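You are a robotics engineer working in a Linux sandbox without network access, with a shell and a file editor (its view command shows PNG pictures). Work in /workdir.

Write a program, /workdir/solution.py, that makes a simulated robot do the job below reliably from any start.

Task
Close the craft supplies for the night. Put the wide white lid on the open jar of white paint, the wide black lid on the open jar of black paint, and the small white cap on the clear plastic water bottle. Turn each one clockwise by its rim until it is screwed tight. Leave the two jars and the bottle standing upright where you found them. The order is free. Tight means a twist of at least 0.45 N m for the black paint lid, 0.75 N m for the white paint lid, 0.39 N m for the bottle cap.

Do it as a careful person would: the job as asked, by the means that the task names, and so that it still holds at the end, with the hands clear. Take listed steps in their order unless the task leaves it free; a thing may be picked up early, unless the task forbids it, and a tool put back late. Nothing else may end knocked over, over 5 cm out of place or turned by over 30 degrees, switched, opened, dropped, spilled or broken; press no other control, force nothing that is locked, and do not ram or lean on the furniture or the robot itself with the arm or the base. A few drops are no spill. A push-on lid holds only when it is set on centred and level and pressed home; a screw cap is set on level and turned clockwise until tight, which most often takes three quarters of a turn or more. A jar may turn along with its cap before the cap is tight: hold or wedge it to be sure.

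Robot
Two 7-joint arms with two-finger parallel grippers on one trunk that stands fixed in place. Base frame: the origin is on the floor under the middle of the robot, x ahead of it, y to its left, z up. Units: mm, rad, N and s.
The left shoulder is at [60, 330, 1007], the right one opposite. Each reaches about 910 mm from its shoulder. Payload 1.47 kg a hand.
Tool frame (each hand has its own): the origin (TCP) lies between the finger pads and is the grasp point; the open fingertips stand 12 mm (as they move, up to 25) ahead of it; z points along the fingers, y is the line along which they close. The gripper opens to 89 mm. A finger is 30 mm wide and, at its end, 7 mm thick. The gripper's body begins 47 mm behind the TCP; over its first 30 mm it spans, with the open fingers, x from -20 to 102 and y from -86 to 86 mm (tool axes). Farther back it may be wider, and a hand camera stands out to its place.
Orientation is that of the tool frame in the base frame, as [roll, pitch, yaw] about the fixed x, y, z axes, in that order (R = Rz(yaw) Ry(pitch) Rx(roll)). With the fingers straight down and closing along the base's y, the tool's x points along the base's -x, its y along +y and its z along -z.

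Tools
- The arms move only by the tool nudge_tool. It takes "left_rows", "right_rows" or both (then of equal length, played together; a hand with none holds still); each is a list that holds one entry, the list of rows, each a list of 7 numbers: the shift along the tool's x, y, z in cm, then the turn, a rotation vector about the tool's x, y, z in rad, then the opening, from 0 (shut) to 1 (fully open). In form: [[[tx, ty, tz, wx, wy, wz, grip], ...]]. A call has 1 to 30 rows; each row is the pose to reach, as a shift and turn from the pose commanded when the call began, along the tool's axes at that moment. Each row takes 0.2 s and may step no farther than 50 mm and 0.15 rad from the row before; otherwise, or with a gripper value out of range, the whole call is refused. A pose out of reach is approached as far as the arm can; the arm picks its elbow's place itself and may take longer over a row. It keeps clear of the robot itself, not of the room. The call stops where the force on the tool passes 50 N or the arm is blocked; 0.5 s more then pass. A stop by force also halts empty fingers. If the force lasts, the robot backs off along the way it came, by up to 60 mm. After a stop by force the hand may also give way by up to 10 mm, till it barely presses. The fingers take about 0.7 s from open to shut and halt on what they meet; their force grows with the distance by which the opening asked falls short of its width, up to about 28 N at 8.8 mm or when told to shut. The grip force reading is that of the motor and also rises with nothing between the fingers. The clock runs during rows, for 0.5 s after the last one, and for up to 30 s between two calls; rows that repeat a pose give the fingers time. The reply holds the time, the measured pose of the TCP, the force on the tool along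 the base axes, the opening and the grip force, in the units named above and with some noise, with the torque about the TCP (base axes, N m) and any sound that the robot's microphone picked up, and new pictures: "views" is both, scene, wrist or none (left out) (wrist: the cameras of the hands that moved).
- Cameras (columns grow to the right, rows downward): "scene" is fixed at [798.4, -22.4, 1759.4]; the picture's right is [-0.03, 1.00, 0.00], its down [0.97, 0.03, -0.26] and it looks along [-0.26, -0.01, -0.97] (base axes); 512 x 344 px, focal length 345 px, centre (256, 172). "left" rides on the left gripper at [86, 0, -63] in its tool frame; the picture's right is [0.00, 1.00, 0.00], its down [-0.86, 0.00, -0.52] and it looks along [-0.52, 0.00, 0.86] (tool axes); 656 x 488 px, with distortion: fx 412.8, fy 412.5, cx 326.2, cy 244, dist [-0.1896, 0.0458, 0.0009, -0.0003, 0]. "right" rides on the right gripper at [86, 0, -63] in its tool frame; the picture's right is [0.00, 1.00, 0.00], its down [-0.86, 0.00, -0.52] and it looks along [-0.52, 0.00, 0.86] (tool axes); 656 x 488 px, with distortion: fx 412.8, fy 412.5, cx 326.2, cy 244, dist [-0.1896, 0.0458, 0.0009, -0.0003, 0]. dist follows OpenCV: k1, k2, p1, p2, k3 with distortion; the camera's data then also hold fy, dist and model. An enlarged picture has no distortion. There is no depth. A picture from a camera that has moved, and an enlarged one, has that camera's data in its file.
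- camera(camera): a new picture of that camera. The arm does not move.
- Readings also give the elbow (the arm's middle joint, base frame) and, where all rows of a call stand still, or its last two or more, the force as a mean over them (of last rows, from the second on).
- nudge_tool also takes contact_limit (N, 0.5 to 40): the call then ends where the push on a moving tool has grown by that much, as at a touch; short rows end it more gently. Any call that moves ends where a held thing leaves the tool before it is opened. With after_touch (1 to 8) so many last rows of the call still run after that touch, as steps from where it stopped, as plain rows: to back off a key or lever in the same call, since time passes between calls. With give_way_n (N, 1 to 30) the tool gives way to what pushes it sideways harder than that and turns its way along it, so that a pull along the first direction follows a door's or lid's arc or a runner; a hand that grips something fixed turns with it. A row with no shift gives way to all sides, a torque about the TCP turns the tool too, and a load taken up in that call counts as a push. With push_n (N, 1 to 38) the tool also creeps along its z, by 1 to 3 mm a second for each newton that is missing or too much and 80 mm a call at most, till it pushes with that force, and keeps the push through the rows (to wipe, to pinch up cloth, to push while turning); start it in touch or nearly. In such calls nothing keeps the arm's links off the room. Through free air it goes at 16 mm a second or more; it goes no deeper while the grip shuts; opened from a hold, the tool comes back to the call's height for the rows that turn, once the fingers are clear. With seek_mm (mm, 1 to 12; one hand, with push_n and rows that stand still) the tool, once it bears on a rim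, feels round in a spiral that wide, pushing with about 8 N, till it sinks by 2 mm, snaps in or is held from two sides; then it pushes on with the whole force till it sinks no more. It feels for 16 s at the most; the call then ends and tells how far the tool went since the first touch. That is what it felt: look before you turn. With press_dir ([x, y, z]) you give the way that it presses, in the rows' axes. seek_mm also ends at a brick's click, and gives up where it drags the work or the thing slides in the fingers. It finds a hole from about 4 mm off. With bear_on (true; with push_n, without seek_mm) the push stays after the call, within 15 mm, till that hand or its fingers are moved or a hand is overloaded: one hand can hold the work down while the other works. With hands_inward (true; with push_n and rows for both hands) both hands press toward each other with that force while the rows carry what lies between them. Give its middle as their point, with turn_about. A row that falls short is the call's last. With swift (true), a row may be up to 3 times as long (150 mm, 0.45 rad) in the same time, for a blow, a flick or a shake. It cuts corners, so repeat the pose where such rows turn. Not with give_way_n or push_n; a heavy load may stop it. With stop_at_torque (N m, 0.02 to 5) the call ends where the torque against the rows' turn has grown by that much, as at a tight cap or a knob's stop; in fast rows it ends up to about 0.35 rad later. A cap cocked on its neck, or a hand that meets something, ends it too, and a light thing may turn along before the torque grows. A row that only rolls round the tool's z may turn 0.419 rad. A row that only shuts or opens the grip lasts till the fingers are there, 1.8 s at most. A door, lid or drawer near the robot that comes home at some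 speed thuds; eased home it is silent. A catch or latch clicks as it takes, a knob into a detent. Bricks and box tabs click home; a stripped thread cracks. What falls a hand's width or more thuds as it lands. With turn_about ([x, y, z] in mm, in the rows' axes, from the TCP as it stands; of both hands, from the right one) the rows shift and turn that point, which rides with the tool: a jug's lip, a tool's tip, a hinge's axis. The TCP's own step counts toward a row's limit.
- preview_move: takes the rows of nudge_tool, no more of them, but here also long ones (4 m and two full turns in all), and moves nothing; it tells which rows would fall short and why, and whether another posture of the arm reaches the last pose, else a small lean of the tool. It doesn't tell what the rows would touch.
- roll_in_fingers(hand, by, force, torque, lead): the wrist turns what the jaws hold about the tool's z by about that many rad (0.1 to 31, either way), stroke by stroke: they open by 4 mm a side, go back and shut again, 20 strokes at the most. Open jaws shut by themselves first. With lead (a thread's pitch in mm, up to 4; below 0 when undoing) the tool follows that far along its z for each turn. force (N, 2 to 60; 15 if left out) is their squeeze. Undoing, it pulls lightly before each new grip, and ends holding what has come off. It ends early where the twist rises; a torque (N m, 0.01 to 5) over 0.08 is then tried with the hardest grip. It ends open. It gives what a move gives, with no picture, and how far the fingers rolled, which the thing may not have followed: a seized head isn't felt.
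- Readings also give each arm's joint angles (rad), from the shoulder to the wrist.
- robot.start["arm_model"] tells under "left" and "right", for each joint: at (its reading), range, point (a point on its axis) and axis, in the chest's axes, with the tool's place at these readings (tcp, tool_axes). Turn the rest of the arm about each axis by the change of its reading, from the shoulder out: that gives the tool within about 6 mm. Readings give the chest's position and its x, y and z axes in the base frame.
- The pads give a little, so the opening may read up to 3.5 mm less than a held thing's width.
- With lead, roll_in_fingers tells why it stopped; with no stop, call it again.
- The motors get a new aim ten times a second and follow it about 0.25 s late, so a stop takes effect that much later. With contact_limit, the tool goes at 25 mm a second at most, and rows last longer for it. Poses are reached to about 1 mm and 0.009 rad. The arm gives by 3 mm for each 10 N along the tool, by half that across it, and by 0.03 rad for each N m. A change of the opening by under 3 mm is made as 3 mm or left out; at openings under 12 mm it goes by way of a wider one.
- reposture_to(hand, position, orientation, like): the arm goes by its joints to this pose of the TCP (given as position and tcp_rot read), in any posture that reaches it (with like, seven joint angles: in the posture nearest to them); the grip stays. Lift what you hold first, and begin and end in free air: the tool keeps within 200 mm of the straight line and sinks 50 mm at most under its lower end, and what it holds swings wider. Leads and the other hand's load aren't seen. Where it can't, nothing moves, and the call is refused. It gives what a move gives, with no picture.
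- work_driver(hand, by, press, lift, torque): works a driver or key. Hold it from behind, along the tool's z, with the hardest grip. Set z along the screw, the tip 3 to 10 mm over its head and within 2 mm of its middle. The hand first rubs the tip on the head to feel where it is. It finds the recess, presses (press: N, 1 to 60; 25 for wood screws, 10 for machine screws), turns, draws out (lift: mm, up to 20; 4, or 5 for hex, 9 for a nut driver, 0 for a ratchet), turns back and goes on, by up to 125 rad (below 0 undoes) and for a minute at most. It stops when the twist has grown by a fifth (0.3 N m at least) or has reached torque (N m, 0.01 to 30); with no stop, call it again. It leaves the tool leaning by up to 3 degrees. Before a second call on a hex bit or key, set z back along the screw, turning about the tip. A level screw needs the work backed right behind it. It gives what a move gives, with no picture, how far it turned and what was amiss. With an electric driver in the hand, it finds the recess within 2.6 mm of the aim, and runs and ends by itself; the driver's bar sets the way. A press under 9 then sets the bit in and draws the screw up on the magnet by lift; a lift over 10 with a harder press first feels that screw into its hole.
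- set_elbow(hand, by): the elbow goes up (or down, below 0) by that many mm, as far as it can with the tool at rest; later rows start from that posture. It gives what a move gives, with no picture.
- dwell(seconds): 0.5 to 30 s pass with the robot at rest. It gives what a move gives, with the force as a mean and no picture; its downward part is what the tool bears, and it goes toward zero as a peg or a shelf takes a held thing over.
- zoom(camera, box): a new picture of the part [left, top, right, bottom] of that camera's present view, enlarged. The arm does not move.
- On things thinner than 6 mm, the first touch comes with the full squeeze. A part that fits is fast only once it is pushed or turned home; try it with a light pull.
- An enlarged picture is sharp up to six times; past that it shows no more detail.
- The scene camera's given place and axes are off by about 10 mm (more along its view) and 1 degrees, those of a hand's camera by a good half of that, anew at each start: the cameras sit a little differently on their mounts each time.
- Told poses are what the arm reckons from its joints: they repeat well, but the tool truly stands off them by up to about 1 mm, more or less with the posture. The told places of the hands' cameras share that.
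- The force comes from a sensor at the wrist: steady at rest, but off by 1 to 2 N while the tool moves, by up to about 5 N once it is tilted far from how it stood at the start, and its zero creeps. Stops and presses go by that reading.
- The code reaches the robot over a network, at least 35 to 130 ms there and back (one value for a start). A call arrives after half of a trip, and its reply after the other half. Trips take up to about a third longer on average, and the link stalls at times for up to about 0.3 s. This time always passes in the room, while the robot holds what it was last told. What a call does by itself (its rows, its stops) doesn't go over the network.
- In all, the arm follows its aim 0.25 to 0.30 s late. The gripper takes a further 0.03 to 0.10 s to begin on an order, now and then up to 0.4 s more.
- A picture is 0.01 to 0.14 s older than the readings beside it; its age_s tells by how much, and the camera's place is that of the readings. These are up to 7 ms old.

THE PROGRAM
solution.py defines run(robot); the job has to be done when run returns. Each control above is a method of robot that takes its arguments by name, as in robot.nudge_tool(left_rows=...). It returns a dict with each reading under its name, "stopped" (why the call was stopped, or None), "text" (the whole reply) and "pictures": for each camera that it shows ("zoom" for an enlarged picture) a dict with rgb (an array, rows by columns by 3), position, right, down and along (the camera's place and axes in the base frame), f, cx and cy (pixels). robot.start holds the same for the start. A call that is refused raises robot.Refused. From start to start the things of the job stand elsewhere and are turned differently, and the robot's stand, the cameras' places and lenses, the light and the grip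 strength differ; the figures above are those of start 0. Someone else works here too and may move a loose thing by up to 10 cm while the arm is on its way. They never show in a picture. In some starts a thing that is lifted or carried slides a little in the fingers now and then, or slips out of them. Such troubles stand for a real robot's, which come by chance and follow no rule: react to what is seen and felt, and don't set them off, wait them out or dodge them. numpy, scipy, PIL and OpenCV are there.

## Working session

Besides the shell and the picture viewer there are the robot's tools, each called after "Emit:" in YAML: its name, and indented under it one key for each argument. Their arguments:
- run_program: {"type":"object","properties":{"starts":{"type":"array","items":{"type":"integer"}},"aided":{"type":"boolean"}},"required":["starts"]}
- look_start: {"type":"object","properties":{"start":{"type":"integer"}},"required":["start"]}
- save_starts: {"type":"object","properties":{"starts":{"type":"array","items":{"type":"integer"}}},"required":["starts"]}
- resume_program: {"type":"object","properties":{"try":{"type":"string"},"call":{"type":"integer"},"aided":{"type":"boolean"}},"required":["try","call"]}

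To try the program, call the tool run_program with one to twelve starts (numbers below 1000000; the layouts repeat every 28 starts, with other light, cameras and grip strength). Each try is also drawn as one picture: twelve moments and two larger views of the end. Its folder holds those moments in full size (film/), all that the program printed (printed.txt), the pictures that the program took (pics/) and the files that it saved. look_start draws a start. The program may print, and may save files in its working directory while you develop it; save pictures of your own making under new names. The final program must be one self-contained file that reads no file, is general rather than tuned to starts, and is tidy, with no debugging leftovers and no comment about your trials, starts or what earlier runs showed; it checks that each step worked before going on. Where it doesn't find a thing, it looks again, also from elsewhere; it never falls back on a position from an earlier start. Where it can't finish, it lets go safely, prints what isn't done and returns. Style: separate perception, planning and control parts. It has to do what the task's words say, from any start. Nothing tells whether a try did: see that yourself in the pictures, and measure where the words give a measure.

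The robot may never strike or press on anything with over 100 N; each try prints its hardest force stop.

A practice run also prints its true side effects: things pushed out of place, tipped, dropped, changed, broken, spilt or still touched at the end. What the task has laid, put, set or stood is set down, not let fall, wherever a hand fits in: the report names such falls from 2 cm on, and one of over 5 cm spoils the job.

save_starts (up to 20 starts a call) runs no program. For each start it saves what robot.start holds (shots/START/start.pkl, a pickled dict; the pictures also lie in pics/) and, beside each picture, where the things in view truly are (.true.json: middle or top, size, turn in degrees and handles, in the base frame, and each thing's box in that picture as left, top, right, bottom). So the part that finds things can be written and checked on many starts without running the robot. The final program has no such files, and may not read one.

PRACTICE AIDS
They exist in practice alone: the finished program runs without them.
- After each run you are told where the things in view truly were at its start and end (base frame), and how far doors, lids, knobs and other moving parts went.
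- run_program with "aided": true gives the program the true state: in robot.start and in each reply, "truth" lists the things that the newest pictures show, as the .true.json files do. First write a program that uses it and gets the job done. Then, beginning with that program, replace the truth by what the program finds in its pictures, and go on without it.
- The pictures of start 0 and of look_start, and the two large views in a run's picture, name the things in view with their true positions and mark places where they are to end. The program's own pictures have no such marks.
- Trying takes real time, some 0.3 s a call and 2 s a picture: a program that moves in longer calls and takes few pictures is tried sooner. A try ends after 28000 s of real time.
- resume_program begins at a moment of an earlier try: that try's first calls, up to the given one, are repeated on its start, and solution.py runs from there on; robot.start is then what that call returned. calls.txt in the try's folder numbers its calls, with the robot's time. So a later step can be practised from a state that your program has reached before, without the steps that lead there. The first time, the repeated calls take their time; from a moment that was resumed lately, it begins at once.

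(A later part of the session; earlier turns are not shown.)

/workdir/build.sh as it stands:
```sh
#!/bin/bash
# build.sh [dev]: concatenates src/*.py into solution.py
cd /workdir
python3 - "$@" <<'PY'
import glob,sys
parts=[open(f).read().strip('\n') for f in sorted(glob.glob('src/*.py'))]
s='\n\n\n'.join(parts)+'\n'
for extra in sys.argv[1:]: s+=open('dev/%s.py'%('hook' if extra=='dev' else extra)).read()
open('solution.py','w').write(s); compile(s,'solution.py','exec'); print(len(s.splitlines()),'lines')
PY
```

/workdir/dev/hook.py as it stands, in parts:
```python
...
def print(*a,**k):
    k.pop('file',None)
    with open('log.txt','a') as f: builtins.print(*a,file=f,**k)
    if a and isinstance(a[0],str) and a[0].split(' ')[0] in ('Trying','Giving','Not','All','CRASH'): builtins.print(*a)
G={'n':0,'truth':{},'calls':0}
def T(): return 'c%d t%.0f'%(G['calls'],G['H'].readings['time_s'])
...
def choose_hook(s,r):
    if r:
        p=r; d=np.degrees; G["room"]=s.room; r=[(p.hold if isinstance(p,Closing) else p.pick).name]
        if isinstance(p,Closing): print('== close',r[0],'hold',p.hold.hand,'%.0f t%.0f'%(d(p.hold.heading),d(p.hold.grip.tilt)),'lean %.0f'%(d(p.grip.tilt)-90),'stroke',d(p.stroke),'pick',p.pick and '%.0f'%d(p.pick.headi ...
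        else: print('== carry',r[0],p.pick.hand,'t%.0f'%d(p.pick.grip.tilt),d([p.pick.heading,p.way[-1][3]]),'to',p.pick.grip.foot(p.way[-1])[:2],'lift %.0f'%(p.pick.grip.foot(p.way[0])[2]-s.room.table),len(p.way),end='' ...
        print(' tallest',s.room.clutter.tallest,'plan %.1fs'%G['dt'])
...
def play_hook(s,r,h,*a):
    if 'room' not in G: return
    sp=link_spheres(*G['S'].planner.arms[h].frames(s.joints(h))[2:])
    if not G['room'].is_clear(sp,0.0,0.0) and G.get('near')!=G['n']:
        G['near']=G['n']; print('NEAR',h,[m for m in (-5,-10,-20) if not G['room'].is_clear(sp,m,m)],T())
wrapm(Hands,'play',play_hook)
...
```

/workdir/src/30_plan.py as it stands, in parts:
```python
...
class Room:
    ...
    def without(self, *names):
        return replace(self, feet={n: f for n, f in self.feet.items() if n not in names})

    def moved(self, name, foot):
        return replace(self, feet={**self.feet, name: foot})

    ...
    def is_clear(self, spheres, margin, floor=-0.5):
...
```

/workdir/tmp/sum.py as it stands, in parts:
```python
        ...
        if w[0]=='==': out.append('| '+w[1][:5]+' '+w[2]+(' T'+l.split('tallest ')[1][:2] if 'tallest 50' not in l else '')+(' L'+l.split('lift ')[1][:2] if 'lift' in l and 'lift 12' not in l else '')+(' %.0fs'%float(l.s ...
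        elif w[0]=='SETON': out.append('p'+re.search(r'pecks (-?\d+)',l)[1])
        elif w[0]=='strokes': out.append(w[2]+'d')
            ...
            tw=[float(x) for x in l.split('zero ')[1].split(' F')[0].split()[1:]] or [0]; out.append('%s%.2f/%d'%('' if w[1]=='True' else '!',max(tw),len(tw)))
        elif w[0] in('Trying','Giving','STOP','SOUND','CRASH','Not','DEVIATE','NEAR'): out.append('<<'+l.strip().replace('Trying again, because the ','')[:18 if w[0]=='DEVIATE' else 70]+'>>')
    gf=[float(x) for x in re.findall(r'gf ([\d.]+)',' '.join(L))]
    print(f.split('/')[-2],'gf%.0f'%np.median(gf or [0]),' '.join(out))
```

Emit:
run_program:
  starts: [42,43,44,45,46,47,48,49,50,51,52,53]
  aided: true

```text
start 42: the program ran to its end; ended at 514 s after 311 calls; force stops 0; side effects: none; picture: runs/029_start42/film.png
truly, at the start (base frame, mm): white paint jar middle [393.0, 235.0, 793.0], turned -154.0 degrees; black paint jar middle [457.0, 7.0, 793.0], turned -60.0 degrees; water bottle middle [576.0, 34.0, 854.0], turned 120.0 degrees; white paint lid middle [480.0, 170.0, 766.0], turned -90.0 degrees; black paint lid middle [480.0, -170.0, 766.0], turned -90.0 degrees
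truly, at the end (base frame, mm): white paint jar middle [394.0, 235.0, 793.0], turned -155.0 degrees; black paint jar middle [456.0, 6.0, 793.0], turned -60.0 degrees; water bottle middle [576.0, 34.0, 854.0], turned 120.0 degrees; white paint lid middle [394.0, 235.0, 823.0], turned 29.0 degrees
truly, parts that move: loaded glue stick slides from 0 (shut) to 126 (open) mm: 0 at the start, 0 to 0 on the way, 0 at the end; glue gun trigger turns from 0 (shut) to 17 (open) degrees: -0 at the start, -0 to -0 on the way, -0 at the end
All three lids are screwed tight.

start 43: the program ran to its end; ended at 452 s after 274 calls; force stops 0; side effects: none; picture: runs/029_start43/film.png
truly, at the start (base frame, mm): white paint jar middle [411.0, -63.0, 793.0], turned 27.0 degrees; black paint jar middle [414.0, 40.0, 793.0], turned 78.0 degrees; water bottle middle [647.0, -21.0, 854.0], turned 84.0 degrees; white paint lid middle [480.0, 120.0, 766.0], turned -90.0 degrees; black paint lid middle [480.0, -220.0, 766.0], turned -90.0 degrees; wood offcut middle [669.0, 41.0, 764.0], turned -105.0 degrees
truly, at the end (base frame, mm): white paint jar middle [411.0, -63.0, 793.0], turned 24.0 degrees; black paint jar middle [413.0, 39.0, 793.0], turned 77.0 degrees; water bottle middle [647.0, -22.0, 854.0], turned 84.0 degrees; white paint lid middle [411.0, -63.0, 823.0], turned 2.0 degrees; black paint lid middle [413.0, 39.0, 823.0], turned 2.0 degrees
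truly, parts that move: loaded glue stick slides from 0 (shut) to 126 (open) mm: 0 at the start, 0 to 0 on the way, 0 at the end; glue gun trigger turns from 0 (shut) to 17 (open) degrees: -0 at the start, -0 to -0 on the way, -0 at the end
All three lids are screwed tight.

start 44: the program ran to its end; ended at 857 s after 506 calls; force stops 0; side effects: none; picture: runs/029_start44/film.png
truly, at the start (base frame, mm): white paint jar middle [628.0, 208.0, 793.0], turned -92.0 degrees; black paint jar middle [584.0, -132.0, 793.0], turned 163.0 degrees; water bottle middle [828.0, -7.0, 854.0], turned -173.0 degrees; black paint lid middle [530.0, -220.0, 766.0], turned -90.0 degrees; bottle cap middle [670.0, -180.0, 768.0], turned -90.0 degrees; white paint lid middle [530.0, 120.0, 766.0], turned -90.0 degrees
truly, at the end (base frame, mm): white paint jar middle [630.0, 207.0, 793.0], turned -96.0 degrees; black paint jar middle [584.0, -132.0, 793.0], turned 163.0 degrees; water bottle middle [829.0, -8.0, 854.0], turned -175.0 degrees; white paint lid middle [630.0, 207.0, 823.0], turned 15.0 degrees; black paint lid middle [584.0, -132.0, 823.0], turned 8.0 degrees
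truly, parts that move: loaded glue stick slides from 0 (shut) to 126 (open) mm: 0 at the start, 0 to 0 on the way, 0 at the end
Trying again, because the white lid does not go on as it sits in the fingers.
Trying again, because the bottle slid down in the fingers.
All three lids are screwed tight.

start 45: the program ran to its end; ended at 866 s after 555 calls; force stops 0; side effects: none; picture: runs/029_start45/film.png
truly, at the start (base frame, mm): white paint jar middle [605.0, 35.0, 793.0], turned -81.0 degrees; black paint jar middle [474.0, -31.0, 793.0], turned -122.0 degrees; water bottle middle [576.0, -65.0, 854.0], turned -162.0 degrees; white paint lid middle [530.0, 120.0, 766.0], turned -90.0 degrees; black paint lid middle [530.0, -220.0, 766.0], turned -90.0 degrees
truly, at the end (base frame, mm): white paint jar middle [605.0, 37.0, 793.0], turned -100.0 degrees; black paint jar middle [471.0, -30.0, 793.0], turned -128.0 degrees; water bottle middle [576.0, -65.0, 854.0], turned -162.0 degrees; bottle cap middle [576.0, -65.0, 944.0], turned 13.0 degrees
truly, parts that move: loaded glue stick slides from 0 (shut) to 126 (open) mm: 0 at the start, 0 to 0 on the way, 0 at the end
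All three lids are screwed tight.

start 46: the program ran to its end; ended at 540 s after 326 calls; force stops 0; side effects: none; picture: runs/029_start46/film.png
truly, at the start (base frame, mm): white paint jar middle [476.0, 193.0, 793.0], turned -141.0 degrees; black paint jar middle [508.0, -269.0, 793.0], turned 97.0 degrees; water bottle middle [602.0, -81.0, 854.0], turned -180.0 degrees; white paint lid middle [580.0, 170.0, 766.0], turned -90.0 degrees; black paint lid middle [580.0, -170.0, 766.0], turned -90.0 degrees
truly, at the end (base frame, mm): white paint jar middle [477.0, 193.0, 793.0], turned -141.0 degrees; black paint jar middle [509.0, -268.0, 793.0], turned 95.0 degrees; water bottle middle [603.0, -81.0, 854.0], turned -180.0 degrees; black paint lid middle [509.0, -268.0, 823.0], turned 28.0 degrees; white paint lid middle [477.0, 193.0, 823.0], turned 65.0 degrees; bottle cap middle [603.0, -81.0, 944.0], turned 18.0 degrees
truly, parts that move: loaded glue stick slides from 0 (shut) to 126 (open) mm: 0 at the start, 0 to 0 on the way, 0 at the end; glue gun trigger turns from 0 (shut) to 17 (open) degrees: -0 at the start, -0 to -0 on the way, -0 at the end
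Trying again, because the white lid does not go on as it sits in the fingers.
All three lids are screwed tight.

start 47: the program ran to its end; ended at 440 s after 249 calls; force stops 0; side effects: none; picture: runs/029_start47/film.png
truly, at the start (base frame, mm): white paint jar middle [570.0, 248.0, 793.0], turned 67.0 degrees; black paint jar middle [389.0, -215.0, 793.0], turned -154.0 degrees; water bottle middle [610.0, -83.0, 854.0], turned -171.0 degrees; black paint lid middle [480.0, -220.0, 766.0], turned -90.0 degrees; bottle cap middle [620.0, -180.0, 768.0], turned -90.0 degrees; white paint lid middle [480.0, 120.0, 766.0], turned -90.0 degrees; high digit cube middle [695.0, -245.0, 774.0], turned -73.0 degrees
truly, at the end (base frame, mm): white paint jar middle [569.0, 248.0, 793.0], turned 66.0 degrees; black paint jar middle [388.0, -216.0, 793.0], turned -155.0 degrees; water bottle middle [610.0, -83.0, 854.0], turned -172.0 degrees; black paint lid middle [388.0, -216.0, 823.0], turned 3.0 degrees; white paint lid middle [569.0, 248.0, 823.0], turned 137.0 degrees; bottle cap middle [610.0, -83.0, 944.0], turned 11.0 degrees
truly, parts that move: loaded glue stick slides from 0 (shut) to 126 (open) mm: 0 at the start, 0 to 0 on the way, 0 at the end; glue gun trigger turns from 0 (shut) to 17 (open) degrees: -0 at the start, -0 to -0 on the way, -0 at the end
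All three lids are screwed tight.

start 48: the program ran to its end; ended at 504 s after 295 calls; force stops 0; side effects: none; picture: runs/029_start48/film.png
truly, at the start (base frame, mm): white paint jar middle [441.0, 86.0, 793.0], turned 22.0 degrees; black paint jar middle [448.0, -147.0, 793.0], turned 6.0 degrees; water bottle middle [654.0, 60.0, 854.0], turned 113.0 degrees; black paint lid middle [530.0, -170.0, 766.0], turned -90.0 degrees; white paint lid middle [530.0, 170.0, 766.0], turned -90.0 degrees
truly, at the end (base frame, mm): white paint jar middle [442.0, 85.0, 793.0], turned 23.0 degrees; black paint jar middle [448.0, -147.0, 793.0], turned 6.0 degrees; water bottle middle [653.0, 59.0, 854.0], turned 112.0 degrees; black paint lid middle [448.0, -147.0, 823.0], turned 16.0 degrees; white paint lid middle [442.0, 85.0, 823.0], turned 13.0 degrees
truly, parts that move: loaded glue stick slides from 0 (shut) to 126 (open) mm: 0 at the start, 0 to 0 on the way, 0 at the end; glue gun trigger turns from 0 (shut) to 17 (open) degrees: -0 at the start, -0 to -0 on the way, -0 at the end
All three lids are screwed tight.

start 49: the program ran to its end; ended at 572 s after 332 calls; force stops 0; side effects: none; picture: runs/029_start49/film.png
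truly, at the start (base frame, mm): white paint jar middle [318.0, 70.0, 793.0], turned 14.0 degrees; black paint jar middle [395.0, -240.0, 793.0], turned 26.0 degrees; water bottle middle [733.0, 46.0, 854.0], turned -170.0 degrees; white paint lid middle [380.0, 220.0, 766.0], turned -90.0 degrees; wood offcut middle [569.0, 142.0, 764.0], turned -105.0 degrees; black paint lid middle [380.0, -120.0, 766.0], turned -90.0 degrees; wood offcut middle [595.0, 193.0, 764.0], turned -50.0 degrees; blank plaque middle [585.0, 330.0, 766.0], turned -86.0 degrees; bottle cap middle [520.0, -80.0, 768.0], turned -90.0 degrees
truly, at the end (base frame, mm): white paint jar middle [318.0, 70.0, 793.0], turned 9.0 degrees; black paint jar middle [395.0, -241.0, 793.0], turned 25.0 degrees; water bottle middle [734.0, 47.0, 854.0], turned 180.0 degrees; black paint lid middle [395.0, -241.0, 823.0], turned 17.0 degrees; blank plaque middle [585.0, 330.0, 766.0], turned -86.0 degrees; white paint lid middle [318.0, 70.0, 823.0], turned 8.0 degrees; rough plaque middle [580.0, 530.0, 766.0], turned -95.0 degrees; glue gun cord middle [585.0, -559.0, 768.0]
truly, parts that move: loaded glue stick slides from 0 (shut) to 126 (open) mm: 0 at the start, 0 to 0 on the way, 0 at the end; glue gun trigger turns from 0 (shut) to 17 (open) degrees: -0 at the start, -0 to -0 on the way, -0 at the end; feed carriage slides from 0 (shut) to 5 (open) mm: -0 at the start, -0 to -0 on the way, -0 at the end
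All three lids are screwed tight.

start 50: the program ran to its end; ended at 798 s after 476 calls; force stops 0; side effects: none; picture: runs/029_start50/film.png
truly, at the start (base frame, mm): white paint jar middle [658.0, 165.0, 793.0], turned 176.0 degrees; black paint jar middle [621.0, -9.0, 793.0], turned 33.0 degrees; water bottle middle [737.0, -76.0, 854.0], turned 86.0 degrees; black paint lid middle [530.0, -120.0, 766.0], turned -90.0 degrees; white paint lid middle [530.0, 220.0, 766.0], turned -90.0 degrees
truly, at the end (base frame, mm): white paint jar middle [658.0, 164.0, 793.0], turned 175.0 degrees; black paint jar middle [620.0, -8.0, 793.0], turned 33.0 degrees; water bottle middle [737.0, -75.0, 854.0], turned 86.0 degrees
truly, parts that move: loaded glue stick slides from 0 (shut) to 126 (open) mm: 0 at the start, 0 to 0 on the way, 0 at the end; glue gun trigger turns from 0 (shut) to 17 (open) degrees: -0 at the start, -0 to -0 on the way, -0 at the end
All three lids are screwed tight.

start 51: the program ran to its end; ended at 746 s after 505 calls; force stops 0; side effects: none; picture: runs/029_start51/film.png
truly, at the start (base frame, mm): white paint jar middle [592.0, 280.0, 793.0], turned -104.0 degrees; black paint jar middle [797.0, 31.0, 793.0], turned 100.0 degrees; water bottle middle [737.0, -103.0, 854.0], turned -180.0 degrees; white paint lid middle [530.0, 170.0, 766.0], turned -90.0 degrees; black paint lid middle [530.0, -170.0, 766.0], turned -90.0 degrees
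truly, at the end (base frame, mm): white paint jar middle [593.0, 279.0, 793.0], turned -106.0 degrees; black paint jar middle [797.0, 31.0, 793.0], turned 99.0 degrees; water bottle middle [737.0, -102.0, 854.0], turned -177.0 degrees; white paint lid middle [593.0, 279.0, 823.0], turned 13.0 degrees
truly, parts that move: loaded glue stick slides from 0 (shut) to 126 (open) mm: 0 at the start, 0 to 0 on the way, 0 at the end; glue gun trigger turns from 0 (shut) to 17 (open) degrees: -0 at the start, -0 to -0 on the way, -0 at the end
All three lids are screwed tight.

start 52: the program ran to its end; ended at 592 s after 371 calls; force stops 0; side effects: none; picture: runs/029_start52/film.png
truly, at the start (base frame, mm): white paint jar middle [664.0, -3.0, 793.0], turned -160.0 degrees; black paint jar middle [559.0, -77.0, 793.0], turned -89.0 degrees; water bottle middle [798.0, -37.0, 854.0], turned -169.0 degrees; black paint lid middle [580.0, -170.0, 766.0], turned -90.0 degrees; white paint lid middle [580.0, 170.0, 766.0], turned -90.0 degrees; bottle cap middle [720.0, -130.0, 768.0], turned -90.0 degrees
truly, at the end (base frame, mm): white paint jar middle [665.0, 4.0, 793.0], turned -176.0 degrees; black paint jar middle [559.0, -77.0, 793.0], turned -89.0 degrees; water bottle middle [798.0, -38.0, 854.0], turned -170.0 degrees
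truly, parts that move: loaded glue stick slides from 0 (shut) to 126 (open) mm: 0 at the start, 0 to 0 on the way, 0 at the end; glue gun trigger turns from 0 (shut) to 17 (open) degrees: -0 at the start, -0 to -0 on the way, -0 at the end
All three lids are screwed tight.

start 53: the program ran to its end; ended at 707 s after 430 calls; force stops 0; side effects: none; picture: runs/029_start53/film.png
truly, at the start (base frame, mm): white paint jar middle [408.0, 47.0, 793.0], turned 110.0 degrees; black paint jar middle [387.0, -40.0, 793.0], turned 87.0 degrees; water bottle middle [607.0, 85.0, 854.0], turned 170.0 degrees; white paint lid middle [480.0, 220.0, 766.0], turned -90.0 degrees; black paint lid middle [480.0, -120.0, 766.0], turned -90.0 degrees
truly, at the end (base frame, mm): white paint jar middle [408.0, 47.0, 793.0], turned 109.0 degrees; black paint jar middle [387.0, -40.0, 793.0], turned 87.0 degrees; water bottle middle [607.0, 85.0, 854.0], turned 170.0 degrees; bottle cap middle [607.0, 85.0, 944.0], turned 3.0 degrees; white paint lid middle [408.0, 47.0, 823.0], turned -16.0 degrees; black paint lid middle [387.0, -40.0, 823.0], turned 32.0 degrees
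truly, parts that move: loaded glue stick slides from 0 (shut) to 126 (open) mm: 0 at the start, 0 to 0 on the way, 0 at the end; glue gun trigger turns from 0 (shut) to 17 (open) degrees: -0 at the start, -0 to -0 on the way, -0 at the end
All three lids are screwed tight.
```

```bash
cd /workdir && python3 tmp/sum.py 029; grep -h "RISE\|MOVEFAIL" runs/029*/log.txt; grep -h -B2 "does not go on" runs/029*/log.txt | cut -c1-330; grep -v "  locate\|^survey" runs/029_start45/log.txt | cut -c1-260 | tail -22
```

```text
029_start42 gf28 | close white p1 244d 1.04/14 | carry black | close black p1 247d 0.62/9 | carry black | close bottle p1 248d 0.48/10
029_start43 gf28 | close black p2 248d 0.62/10 | close white p1 246d 1.05/14 | close bottle p3 249d 0.51/9
029_start44 gf28 | close black p3 248d 0.63/9 | carry white | close white p0 <<white lid does not go on as it sits in the fingers.>> | carry white | close white p1 245d 0.97/12 | carry white | carry bottle | close bottle p2 248d 0.59/14 | carry bottle <<bottle slid down in the fingers.>> | carry bottle <<NEAR left [] c489 t824>>
029_start45 gf28 | carry black | close black p9 243d 0.66/16 | carry black | carry white L24 11s | close white p31 244d 0.98/20 | carry white | close bottle p23 247d 0.53/9
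029_start46 gf28 | close black p1 246d 0.62/10 | close white p1 <<white lid does not go on as it sits in the fingers.>> | close white p13 247d 1.01/11 | close bottle p3 246d 0.56/12
029_start47 gf28 | close black p1 249d 0.65/9 | close white p1 246d 0.93/10 | close bottle p2 249d 0.50/9
029_start48 gf28 | close black p1 244d 0.62/11 | close white p5 244d 1.02/12 | close bottle p8 250d 0.51/11
029_start49 gf28 | close black p1 247d 0.61/10 | close white p1 248d 1.00/14 | carry bottle | close bottle p1 249d 0.51/9 | carry bottle
029_start50 gf28 | carry black | close black p3 247d 0.61/10 | carry black | carry white | close white p1 244d 1.09/14 | carry white | carry bottle L24 30s | close bottle p10 247d 0.51/10 | carry bottle <<NEAR right [-5, -10] c461 t773>>
029_start51 gf28 | carry black | close black p2 247d 0.61/10 | carry black | carry white | close white p1 246d 0.94/11 | carry white | carry bottle | close bottle p2 248d 0.55/10 | carry bottle
029_start52 gf28 | close black p1 248d 0.65/10 | close white p1 247d 0.96/22 | carry bottle | close bottle p1 251d 0.50/8 | carry bottle <<NEAR left [-5, -10] c351 t562>>
029_start53 gf28 | carry black | close black p2 249d 0.59/8 | carry black | carry white | close white p1 244d 0.99/13 | carry white | close bottle p1 250d 0.54/10
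  held white lid slid [-0.6  0.3 -0.2] tilt 6 c166 t276
  SETON white lid pecks 0 at [-0.2  5.1] z [ 2.7 -1.4] c170 t284
Trying again, because the white lid does not go on as it sits in the fingers.
--
  held white lid slid [ 0.6  2.4 -0.1] tilt 1 c127 t206
  SETON white lid pecks 1 at [-0.3 -0. ] z [-0.4  0.4  2.9] c133 t216
Trying again, because the white lid does not go on as it sits in the fingers.
  grasped white jar w 61.6 gf 27.7 F [0.0, -0.2, 0.6] c187 t301
  set down [ 460.7 -119.8  766.1] weights [1.7 1.7 1.6 1.5 1.5 1.6 1.4 1.6 1.5 1.7 1.4 1.5 1.5 1.5 1.7 1.4 1.4 1.6 1.6] c227 t355
== close white jar hold right 130 t23 lean 28 stroke [147.5 112.5] pick 126 tallest 50.0 plan 0.7s
  grasped white lid w 60.8 gf 28.2 F [-0.6, -0.4, 0.2] c248 t389
  held white lid slid [ 0.3 -0.4  0.3] tilt 1 c251 t397
  SETON white lid pecks 31 at [-3.4  3.3] z [ 0.1 -0.1  0.  -0.   0.  -0.1  0.1 -0.   0.2 -0.1 -0.  -0.2  0.1 -0.2 -0.1 -0.1  0.3 -0.   0.   0.3  0.1  0.   0.2  0.  -0.2  0.4  0.3  0.7  0.2  0.2  0.2  0.4 -6.1] c318 t495
  grasped white lid w 60.0 gf 27.0 F [-0.6, -0.1, -0.4] c321 t499
  strokes turned 244 [(0.11, 0.7, 0), (0.11, 3.7, 0), (0.1, 3.3, 0), (0.09, 2.8, 0), (0.07, 2.2, 0), (0.12, 2.8, 0), (-0.11, 0.8, 1)]
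  TIGHTEN True needed 0.75 zero 0.04 0.28 0.32 0.41 0.48 0.49 0.57 0.63 0.64 0.73 0.79 0.23 0.38 0.41 0.48 0.51 0.53 0.61 0.80 0.90 0.98 F [-2.5, 2.3, 0.5] c369 t575
== carry white jar right t90 [89.2 64.1] to [604.5  38.2] lift 12 4 tallest 50.0 plan 0.4s
  grasped white jar w 61.6 gf 27.9 F [-0.1, 0.0, 0.3] c390 t610
  set down [605.2  38.7 764.5] weights [1.8 1.7 1.7 1.7 1.6 1.6 1.6 1.8 1.8 1.8 1.8 1.8 1.8 1.9 1.9 1.8 1.9 1.6 1.7 1.7 1.7 1.7 1.6] c438 t675
== close bottle hold left -70 t10 lean 20 stroke [ -30. -110.] pick -31 tallest 50.0 plan 0.1s
  grasped bottle w 61.2 gf 27.5 F [-3.6, -2.4, 1.8] c453 t700
  grasped cap w 31.2 gf 27.8 F [-0.5, -0.7, 0.4] c459 t710
  held cap slid [-1.6  0.9 -4.5] tilt 1 c462 t716
  SETON cap pecks 23 at [ 1.1 -2.8] z [ 0.   0.2  0.1  0.2  0.3  0.   0.1 -0.1  0.1  0.3  0.3 -0.2 -0.1 -0.1  0.2  0.   0.   0.1 -0.2  0.2 -0.1  0.  -0.1  0.  -9.7] c513 t792
  grasped cap w 31.2 gf 27.5 F [-0.7, -0.3, 0.0] c516 t796
  strokes turned 247 [(0.08, 3.7, 0), (0.06, 1.2, 0), (0.08, 0.8, 0), (-0.2, 0.4, 1)]
  TIGHTEN True needed 0.39 zero -0.03 0.19 0.24 0.28 0.34 0.36 0.41 0.45 0.48 0.53 F [-0.2, -0.4, -0.2] c541 t846
All three lids are screwed tight.
END c555 t866 real 1450
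```

```bash
cd /workdir && grep -h -A6 "close white" runs/029_start52/log.txt | cut -c1-200 | grep "==\|grasped"; grep -h "TIGHTEN.*0.75" runs/029_start52/log.txt runs/029_start47/log.txt runs/029_start51/log.txt| cut -c1-260; grep -h -B4 "NEAR" runs/029_start5[02]/log.txt | cut -c1-200 | grep -v locate; grep -h "== carry bottle" runs/029_start5[02]/log.txt; cat runs/0[12]*/log.txt | grep "TIGHTEN.*0.75" | python3 -c "
import sys,collections
c=collections.Counter()
for l in sys.stdin:
    try: c[len(l.split('zero ')[1].split(' F')[0].split())-1]+=1
    except: pass
print(sorted(c.items()))"
```

```text
== close white jar hold left -100 t23 lean 28 stroke [ -72.5 -127.5] pick 179 tallest 50.0 plan 0.4s
  grasped white jar w 61.5 gf 28.0 F [0.4, -0.2, -1.2] c118 t181
  grasped white lid w 60.9 gf 27.8 F [0.3, 0.3, 0.8] c125 t193
  TIGHTEN True needed 0.75 zero 0.03 0.30 0.44 0.49 0.56 0.62 0.69 0.77 0.81 0.88 0.68 0.90 0.84 0.77 0.79 0.73 0.62 0.60 0.55 0.62 0.74 0.90 0.96 F [-3.5, 3.5, 2.4] c181 t295
  TIGHTEN True needed 0.75 zero -0.03 0.20 0.45 0.50 0.55 0.63 0.73 0.76 0.82 0.90 0.93 F [0.5, -0.6, -0.2] c169 t295
  TIGHTEN True needed 0.75 zero 0.02 0.33 0.42 0.47 0.54 0.62 0.67 0.74 0.81 0.87 0.94 0.94 F [0.7, 0.1, -0.5] c301 t444
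  grasped bottle w 61.1 gf 28.1 F [1.6, 0.2, -0.3] c445 t752
  sag 0.0 true 1
NEAR right [-5, -10] c461 t773
--
  grasped bottle w 60.5 gf 27.8 F [0.6, -0.5, -0.6] c327 t532
  sag 0.0 true -0
NEAR left [-5, -10] c351 t562
== carry bottle right t10 [20.6 45.6] to [ 540. -160.] lift 24 2 tallest 50.0 plan 30.4s
== carry bottle right t10 [46.  20.6] to [736.7 -75.6] lift 12 2 tallest 50.0 plan 0.0s
== carry bottle left t10 [-41.5 -41.5] to [580. 160.] lift 12 3 tallest 50.0 plan 0.8s
== carry bottle left t10 [-41.3 -41.4] to [797.6 -36.7] lift 12 3 tallest 50.0 plan 0.1s
[(10, 2), (11, 9), (12, 18), (13, 8), (14, 9), (15, 1), (18, 1), (20, 1), (22, 1)]
```

```bash
cd /workdir && python3 - <<'EOF'
p='dev/hook.py'; s=open(p).read()
s=s.replace("""    if not G['room'].is_clear(sp,0.0,0.0) and G.get('near')!=G['n']:
        G['near']=G['n']; print('NEAR',h,[m for m in (-5,-10,-20) if not G['room'].is_clear(sp,m,m)],T())""","""    room=G['room'].without(*G.get('carried',()))
    if not room.is_clear(sp,0.0,0.0) and G.get('near')!=G['n']:
        G['near']=G['n']; print('NEAR',h,[m for m in (-5,-10,-20) if not room.is_clear(sp,m,m)],T())""")
s=s.replace('G["room"]=s.room;','G["room"]=s.room; G["carried"]=() if isinstance(p,Closing) else (p.pick.name,);')
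open(p,'w').write(s)
p='tmp/sum.py'; s=open(p).read()
s=s.replace("'DEVIATE','NEAR')","'DEVIATE','NEAR','RISE','MOVEFAIL')")
s=s.replace("""        elif w[0]=='SETON'""","""        elif w[0]=='held':
            m=re.search(r'slid \\[(.*?)\\] tilt (\\d+)',l); v=max(abs(float(x)) for x in m[1].split())
            if v>3 or int(m[2])>3: out.append('(slid %.0f/%s)'%(v,m[2]))
        elif w[0]=='SETON'""")
s=s.replace("""    print(f.split('/')[-2],'gf%.0f'%np.median(gf or [0]),' '.join(out))""","""    sc=min([(float(m[2]),m[1]) for m in re.finditer(r'locate (.*?) moved.*score ([\\d.]+)','\\n'.join(L))] or [0])
    print(f.split('/')[-2].replace('start',''),sc,' '.join(out).replace('close ','').replace('carry ','>').replace(' | ','|'))""")
open(p,'w').write(s)
EOF
./build.sh dev
```

```text
1762 lines
```

Emit:
run_program:
  starts: [54,55,56,57,58,59,60,61,62,63,64,65]
  aided: true

```text
start 54: the program ran to its end; ended at 533 s after 321 calls; force stops 0; side effects: none; picture: runs/030_start54/film.png
truly, at the start (base frame, mm): white paint jar middle [404.0, 12.0, 793.0], turned 156.0 degrees; black paint jar middle [589.0, -225.0, 793.0], turned -99.0 degrees; water bottle middle [608.0, 84.0, 854.0], turned 84.0 degrees; white paint lid middle [480.0, 220.0, 766.0], turned -90.0 degrees; black paint lid middle [480.0, -120.0, 766.0], turned -90.0 degrees; wood offcut middle [669.0, 141.0, 764.0], turned -105.0 degrees; bottle cap middle [620.0, -80.0, 768.0], turned -90.0 degrees
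truly, at the end (base frame, mm): white paint jar middle [405.0, 15.0, 793.0], turned 143.0 degrees; black paint jar middle [587.0, -224.0, 793.0], turned -100.0 degrees; water bottle middle [608.0, 83.0, 854.0], turned 84.0 degrees; black paint lid middle [587.0, -224.0, 823.0], turned 26.0 degrees; bottle cap middle [608.0, 83.0, 944.0], turned 4.0 degrees
truly, parts that move: loaded glue stick slides from 0 (shut) to 126 (open) mm: 0 at the start, 0 to 0 on the way, 0 at the end; glue gun trigger turns from 0 (shut) to 17 (open) degrees: -0 at the start, -0 to -0 on the way, -0 at the end
All three lids are screwed tight.

start 55: the program ran to its end; ended at 915 s after 582 calls; force stops 0; side effects: none; picture: runs/030_start55/film.png
truly, at the start (base frame, mm): white paint jar middle [548.0, 279.0, 793.0], turned 140.0 degrees; black paint jar middle [549.0, 50.0, 793.0], turned 31.0 degrees; water bottle middle [863.0, 159.0, 854.0], turned -19.0 degrees; white paint lid middle [530.0, 170.0, 766.0], turned -90.0 degrees; black paint lid middle [530.0, -170.0, 766.0], turned -90.0 degrees; blank plaque middle [735.0, 280.0, 766.0], turned -86.0 degrees; bottle cap middle [670.0, -130.0, 768.0], turned -90.0 degrees; wood offcut middle [719.0, 92.0, 764.0], turned -105.0 degrees; wood offcut middle [745.0, 143.0, 764.0], turned -50.0 degrees
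truly, at the end (base frame, mm): white paint jar middle [549.0, 279.0, 793.0], turned 151.0 degrees; black paint jar middle [550.0, 51.0, 793.0], turned 25.0 degrees; water bottle middle [865.0, 159.0, 854.0], turned -25.0 degrees; white paint lid middle [549.0, 279.0, 823.0], turned 19.0 degrees
truly, parts that move: loaded glue stick slides from 0 (shut) to 126 (open) mm: 0 at the start, 0 to 0 on the way, 0 at the end; glue gun trigger turns from 0 (shut) to 17 (open) degrees: -0 at the start, -0 to -0 on the way, -0 at the end
Trying again, because the black lid does not go on as it sits in the fingers.
Trying again, because the black lid does not go on as it sits in the fingers.
All three lids are screwed tight.

start 56: the program ran to its end; ended at 735 s after 464 calls; force stops 0; side effects: none; picture: runs/030_start56/film.png
truly, at the start (base frame, mm): white paint jar middle [611.0, 20.0, 793.0], turned -133.0 degrees; black paint jar middle [736.0, -43.0, 793.0], turned -178.0 degrees; water bottle middle [855.0, -10.0, 854.0], turned -144.0 degrees; white paint lid middle [530.0, 120.0, 766.0], turned -90.0 degrees; black paint lid middle [530.0, -220.0, 766.0], turned -90.0 degrees
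truly, at the end (base frame, mm): white paint jar middle [612.0, 20.0, 793.0], turned -133.0 degrees; black paint jar middle [736.0, -44.0, 793.0], turned -177.0 degrees; water bottle middle [856.0, -10.0, 854.0], turned -155.0 degrees
truly, parts that move: loaded glue stick slides from 0 (shut) to 126 (open) mm: 0 at the start, 0 to 0 on the way, 0 at the end; glue gun trigger turns from 0 (shut) to 17 (open) degrees: -0 at the start, -0 to -0 on the way, -0 at the end
Trying again, because the left arm has no room in the posture that it has taken.
All three lids are screwed tight.

start 57: the program ran to its end; ended at 639 s after 386 calls; force stops 0; side effects: none; picture: runs/030_start57/film.png
truly, at the start (base frame, mm): white paint jar middle [576.0, -21.0, 793.0], turned 138.0 degrees; black paint jar middle [491.0, -250.0, 793.0], turned -34.0 degrees; water bottle middle [837.0, 32.0, 854.0], turned 127.0 degrees; white paint lid middle [580.0, 170.0, 766.0], turned -90.0 degrees; black paint lid middle [580.0, -170.0, 766.0], turned -90.0 degrees
truly, at the end (base frame, mm): white paint jar middle [575.0, -19.0, 793.0], turned 126.0 degrees; black paint jar middle [493.0, -248.0, 793.0], turned -33.0 degrees; water bottle middle [838.0, 31.0, 854.0], turned 124.0 degrees; black paint lid middle [493.0, -248.0, 823.0], turned 28.0 degrees
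truly, parts that move: loaded glue stick slides from 0 (shut) to 126 (open) mm: 0 at the start, 0 to 0 on the way, 0 at the end; glue gun trigger turns from 0 (shut) to 17 (open) degrees: -0 at the start, -0 to -0 on the way, -0 at the end
Trying again, because the right hand was stopped: stopped in row 13 (right hand): the held thing left the tool; the commanded pose is now the measured one.
Trying again, because the right hand fell short of its aim.
Not done: the cap is not screwed tight.

start 58: the program ran to its end; ended at 818 s after 492 calls; force stops 0; side effects: none; picture: runs/030_start58/film.png
truly, at the start (base frame, mm): white paint jar middle [697.0, 38.0, 793.0], turned 67.0 degrees; black paint jar middle [535.0, 6.0, 793.0], turned 180.0 degrees; water bottle middle [873.0, 121.0, 854.0], turned 153.0 degrees; black paint lid middle [530.0, -120.0, 766.0], turned -90.0 degrees; white paint lid middle [530.0, 220.0, 766.0], turned -90.0 degrees; bottle cap middle [670.0, -80.0, 768.0], turned -90.0 degrees
truly, at the end (base frame, mm): white paint jar middle [698.0, 38.0, 793.0], turned 64.0 degrees; black paint jar middle [534.0, 6.0, 793.0], turned 180.0 degrees; water bottle middle [875.0, 121.0, 854.0], turned 165.0 degrees
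truly, parts that move: loaded glue stick slides from 0 (shut) to 126 (open) mm: 0 at the start, 0 to 0 on the way, 0 at the end; glue gun trigger turns from 0 (shut) to 17 (open) degrees: -0 at the start, -0 to -0 on the way, -0 at the end
Trying again, because the bottle slid down in the fingers.
All three lids are screwed tight.

start 59: the program ran to its end; ended at 564 s after 348 calls; force stops 0; side effects: none; picture: runs/030_start59/film.png
truly, at the start (base frame, mm): white paint jar middle [498.0, -23.0, 793.0], turned 171.0 degrees; black paint jar middle [564.0, -205.0, 793.0], turned -12.0 degrees; water bottle middle [683.0, -3.0, 854.0], turned 141.0 degrees; black paint lid middle [480.0, -120.0, 766.0], turned -90.0 degrees; white paint lid middle [480.0, 220.0, 766.0], turned -90.0 degrees; bottle cap middle [620.0, -80.0, 768.0], turned -90.0 degrees
truly, at the end (base frame, mm): white paint jar middle [499.0, -21.0, 793.0], turned 159.0 degrees; black paint jar middle [564.0, -204.0, 793.0], turned -12.0 degrees; water bottle middle [683.0, -3.0, 854.0], turned 140.0 degrees; black paint lid middle [564.0, -204.0, 823.0], turned 72.0 degrees
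truly, parts that move: loaded glue stick slides from 0 (shut) to 126 (open) mm: 0 at the start, 0 to 0 on the way, 0 at the end; glue gun trigger turns from 0 (shut) to 17 (open) degrees: -0 at the start, -0 to -0 on the way, -0 at the end
Trying again, because the white lid does not go on as it sits in the fingers.
Trying again, because the left hand was stopped: stopped in row 5 (left hand): the held thing left the tool; the commanded pose is now the measured one.
All three lids are screwed tight.

start 60: the program ran to its end; ended at 697 s after 426 calls; force stops 0; side effects: none; picture: runs/030_start60/film.png
truly, at the start (base frame, mm): white paint jar middle [802.0, -47.0, 793.0], turned 80.0 degrees; black paint jar middle [467.0, -47.0, 793.0], turned 76.0 degrees; water bottle middle [565.0, -20.0, 854.0], turned 124.0 degrees
truly, at the end (base frame, mm): white paint jar middle [803.0, -47.0, 793.0], turned 81.0 degrees; black paint jar middle [467.0, -48.0, 793.0], turned 76.0 degrees; water bottle middle [565.0, -20.0, 854.0], turned 124.0 degrees
truly, parts that move: loaded glue stick slides from 0 (shut) to 126 (open) mm: 0 at the start, 0 to 0 on the way, 0 at the end; glue gun trigger turns from 0 (shut) to 17 (open) degrees: -0 at the start, -0 to -0 on the way, -0 at the end
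All three lids are screwed tight.

start 61: the program ran to its end; ended at 579 s after 368 calls; force stops 0; side effects: none; picture: runs/030_start61/film.png
truly, at the start (base frame, mm): white paint jar middle [421.0, 39.0, 793.0], turned 85.0 degrees; black paint jar middle [549.0, -49.0, 793.0], turned 144.0 degrees; water bottle middle [674.0, -223.0, 854.0], turned -69.0 degrees; black paint lid middle [530.0, -170.0, 766.0], turned -90.0 degrees; white paint lid middle [530.0, 170.0, 766.0], turned -90.0 degrees; bottle cap middle [670.0, -130.0, 768.0], turned -90.0 degrees
truly, at the end (base frame, mm): white paint jar middle [422.0, 39.0, 793.0], turned 85.0 degrees; black paint jar middle [550.0, -48.0, 793.0], turned 143.0 degrees; water bottle middle [674.0, -223.0, 854.0], turned -59.0 degrees; bottle cap middle [674.0, -223.0, 944.0], turned 70.0 degrees; white paint lid middle [422.0, 39.0, 823.0], turned 12.0 degrees
truly, parts that move: loaded glue stick slides from 0 (shut) to 126 (open) mm: 0 at the start, 0 to 0 on the way, 0 at the end; glue gun trigger turns from 0 (shut) to 17 (open) degrees: -0 at the start, -0 to -0 on the way, -0 at the end
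Trying again, because the right hand fell short of its aim.
All three lids are screwed tight.

start 62: the program ran to its end; ended at 597 s after 367 calls; force stops 0; side effects: none; picture: runs/030_start62/film.png
truly, at the start (base frame, mm): white paint jar middle [751.0, -37.0, 793.0], turned 3.0 degrees; black paint jar middle [394.0, -278.0, 793.0], turned -38.0 degrees; water bottle middle [549.0, -95.0, 854.0], turned -44.0 degrees; white paint lid middle [480.0, 120.0, 766.0], turned -90.0 degrees; black paint lid middle [480.0, -220.0, 766.0], turned -90.0 degrees; bottle cap middle [620.0, -180.0, 768.0], turned -90.0 degrees; high digit cube middle [695.0, -245.0, 774.0], turned -73.0 degrees; wood offcut middle [669.0, 41.0, 764.0], turned -105.0 degrees; wood offcut middle [695.0, 93.0, 764.0], turned -50.0 degrees
truly, at the end (base frame, mm): white paint jar middle [752.0, -37.0, 793.0], turned 13.0 degrees; black paint jar middle [394.0, -279.0, 793.0], turned -40.0 degrees; water bottle middle [548.0, -95.0, 854.0], turned -44.0 degrees; black paint lid middle [394.0, -279.0, 823.0], turned 5.0 degrees; bottle cap middle [548.0, -95.0, 944.0], turned 10.0 degrees
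truly, parts that move: loaded glue stick slides from 0 (shut) to 126 (open) mm: 0 at the start, 0 to 0 on the way, 0 at the end; glue gun trigger turns from 0 (shut) to 17 (open) degrees: -0 at the start, -0 to -0 on the way, -0 at the end
Trying again, because the white jar slid down in the fingers.
All three lids are screwed tight.

start 63: the program ran to its end; ended at 523 s after 292 calls; force stops 0; side effects: none; picture: runs/030_start63/film.png
truly, at the start (base frame, mm): white paint jar middle [454.0, 22.0, 793.0], turned -46.0 degrees; black paint jar middle [420.0, -134.0, 793.0], turned 96.0 degrees; water bottle middle [619.0, 135.0, 854.0], turned -31.0 degrees; black paint lid middle [530.0, -120.0, 766.0], turned -90.0 degrees; white paint lid middle [530.0, 220.0, 766.0], turned -90.0 degrees
truly, at the end (base frame, mm): white paint jar middle [453.0, 21.0, 793.0], turned -45.0 degrees; black paint jar middle [420.0, -134.0, 793.0], turned 96.0 degrees; water bottle middle [621.0, 133.0, 854.0], turned -34.0 degrees; black paint lid middle [420.0, -134.0, 823.0], turned 11.0 degrees; bottle cap middle [621.0, 133.0, 944.0], turned -52.0 degrees
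truly, parts that move: loaded glue stick slides from 0 (shut) to 126 (open) mm: 0 at the start, 0 to 0 on the way, 0 at the end; glue gun trigger turns from 0 (shut) to 17 (open) degrees: -0 at the start, -0 to -0 on the way, -0 at the end
Trying again, because the right arm has no room in the posture that it has taken.
All three lids are screwed tight.

start 64: the program ran to its end; ended at 547 s after 350 calls; force stops 0; side effects: none; picture: runs/030_start64/film.png
truly, at the start (base frame, mm): white paint jar middle [425.0, -3.0, 793.0], turned 98.0 degrees; black paint jar middle [541.0, -257.0, 793.0], turned 23.0 degrees; water bottle middle [841.0, 14.0, 854.0], turned -143.0 degrees; black paint lid middle [530.0, -170.0, 766.0], turned -90.0 degrees; white paint lid middle [530.0, 170.0, 766.0], turned -90.0 degrees
truly, at the end (base frame, mm): white paint jar middle [425.0, -3.0, 793.0], turned 97.0 degrees; black paint jar middle [542.0, -257.0, 793.0], turned 22.0 degrees; water bottle middle [843.0, 15.0, 854.0], turned -141.0 degrees; black paint lid middle [542.0, -257.0, 823.0], turned 11.0 degrees
truly, parts that move: loaded glue stick slides from 0 (shut) to 126 (open) mm: 0 at the start, 0 to 0 on the way, 0 at the end; glue gun trigger turns from 0 (shut) to 17 (open) degrees: -0 at the start, -0 to -0 on the way, -0 at the end
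All three lids are screwed tight.

start 65: the program ran to its end; ended at 628 s after 389 calls; force stops 0; side effects: none; picture: runs/030_start65/film.png
truly, at the start (base frame, mm): white paint jar middle [494.0, 275.0, 793.0], turned 177.0 degrees; black paint jar middle [609.0, 43.0, 793.0], turned 163.0 degrees; water bottle middle [859.0, 74.0, 854.0], turned 54.0 degrees; black paint lid middle [530.0, -170.0, 766.0], turned -90.0 degrees; white paint lid middle [530.0, 170.0, 766.0], turned -90.0 degrees
truly, at the end (base frame, mm): white paint jar middle [494.0, 273.0, 793.0], turned 169.0 degrees; black paint jar middle [610.0, 44.0, 793.0], turned 160.0 degrees; water bottle middle [859.0, 75.0, 854.0], turned 56.0 degrees; white paint lid middle [494.0, 273.0, 823.0], turned 25.0 degrees
truly, parts that move: loaded glue stick slides from 0 (shut) to 126 (open) mm: 0 at the start, 0 to 0 on the way, 0 at the end; glue gun trigger turns from 0 (shut) to 17 (open) degrees: -0 at the start, -0 to -0 on the way, -0 at the end
All three lids are screwed tight.
```

```bash
cd /workdir && python3 tmp/sum.py 030
```

```text
030_54 (0.27, 'white lid') | white p1 246d 0.96/20|>black|black p1 249d 0.59/8|>black|bottle p1 250d 0.51/8
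030_55 (0.27, 'cap') | black (slid 2/7) p0 <<black lid does not go on as it sits in the fingers.>>|black (slid 2/8) p0 <<black lid does not go on as it sits in the fingers.>>|black p3 248d 0.56/12|>white|white p1 246d 0.97/11|>white|>bottle|bottle p1 265d 0.52/10|>bottle
030_56 (0.28, 'cap') | white p1 244d 1.00/12|>black|black p1 244d 0.59/11|>black|>bottle L40 46s|bottle p4 249d 0.60/11|>bottle L40 <<left arm has no room in the posture that it has taken.>>|>bottle L40 <<DEVIATE 2.63 left >>
030_57 (0.24, 'white lid') | black (slid 3/1) p25 243d 0.62/11|white p1 245d 0.98/19|>bottle|bottle <<STOP stopped in row 13 (right hand): the held thing left the tool; the>> <<MOVEFAIL from [ 722.6  -129.5   789.     -1.54    1.92] to [ 616.96  1>> <<right hand was stopped: stopped in row 13 (right hand): the held thing>> <<MOVEFAIL from [ 718.5  -130.4   991.3    -1.54    1.92] to [ 719.23 -1>> <<right hand fell short of its aim.>> <<RISE right [ 716.9 -150.4 1050.1   -1.5    1.9] c300 t506>>|>bottle <<Not done: the cap is not screwed tight.>>
030_58 (0.27, 'cap') | black p1 248d 0.60/9|>white|white p1 246d 1.01/13|>white|>bottle L40 25s|bottle (slid 5/1) p13 265d 0.56/11|>bottle L40 <<bottle slid down in the fingers.>>|>bottle L40
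030_59 (0.25, 'white lid') | black p1 248d 0.58/9|white (slid 4/1) p0 <<white lid does not go on as it sits in the fingers.>>|white <<STOP stopped in row 5 (left hand): the held thing left the tool; the c>> <<MOVEFAIL from [479.1  224.7  785.1    1.33   1.92] to [498.6  -24.12 8>> <<left hand was stopped: stopped in row 5 (left hand): the held thing le>>|white (slid 1/4) p1 246d 0.97/18|bottle p4 251d 0.54/8
030_60 (0.21, 'white lid') | >black 16s|black p1 245d 0.61/10|>black|>white 10s|white p3 244d 0.96/12|>white|bottle p1 249d 0.58/10
030_61 (0.21, 'white lid') | black p2 248d 0.58/9|white p1 244d 1.04/13|>bottle|bottle p4 248d 0.54/13|>bottle <<MOVEFAIL from [ 329.5  -400.1  1076.8     0.      1.22] to [ 482.39 -1>> <<right hand fell short of its aim.>>|>bottle <<DEVIATE 0.44 right>>
030_62 (0.23, 'white jar') | black p2 244d 0.60/11|>white <<white jar slid down in the fingers.>>|>white|white p1 243d 1.04/13|>white|bottle p1 249d 0.54/10
030_63 (0.23, 'white lid') | black p1 244d 0.64/11|white <<right arm has no room in the posture that it has taken.>>|white p2 246d 1.05/12|bottle 20s p1 249d 0.56/12
030_64 (0.25, 'white lid') | black p1 247d 0.61/10|white p1 244d 1.01/13|>bottle|bottle p1 249d 0.49/9|>bottle
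030_65 (0.26, 'cap') | black p3 248d 0.63/10|white p7 247d 0.98/16|>bottle|bottle (slid 1/4) p5 250d 0.53/11|>bottle
```

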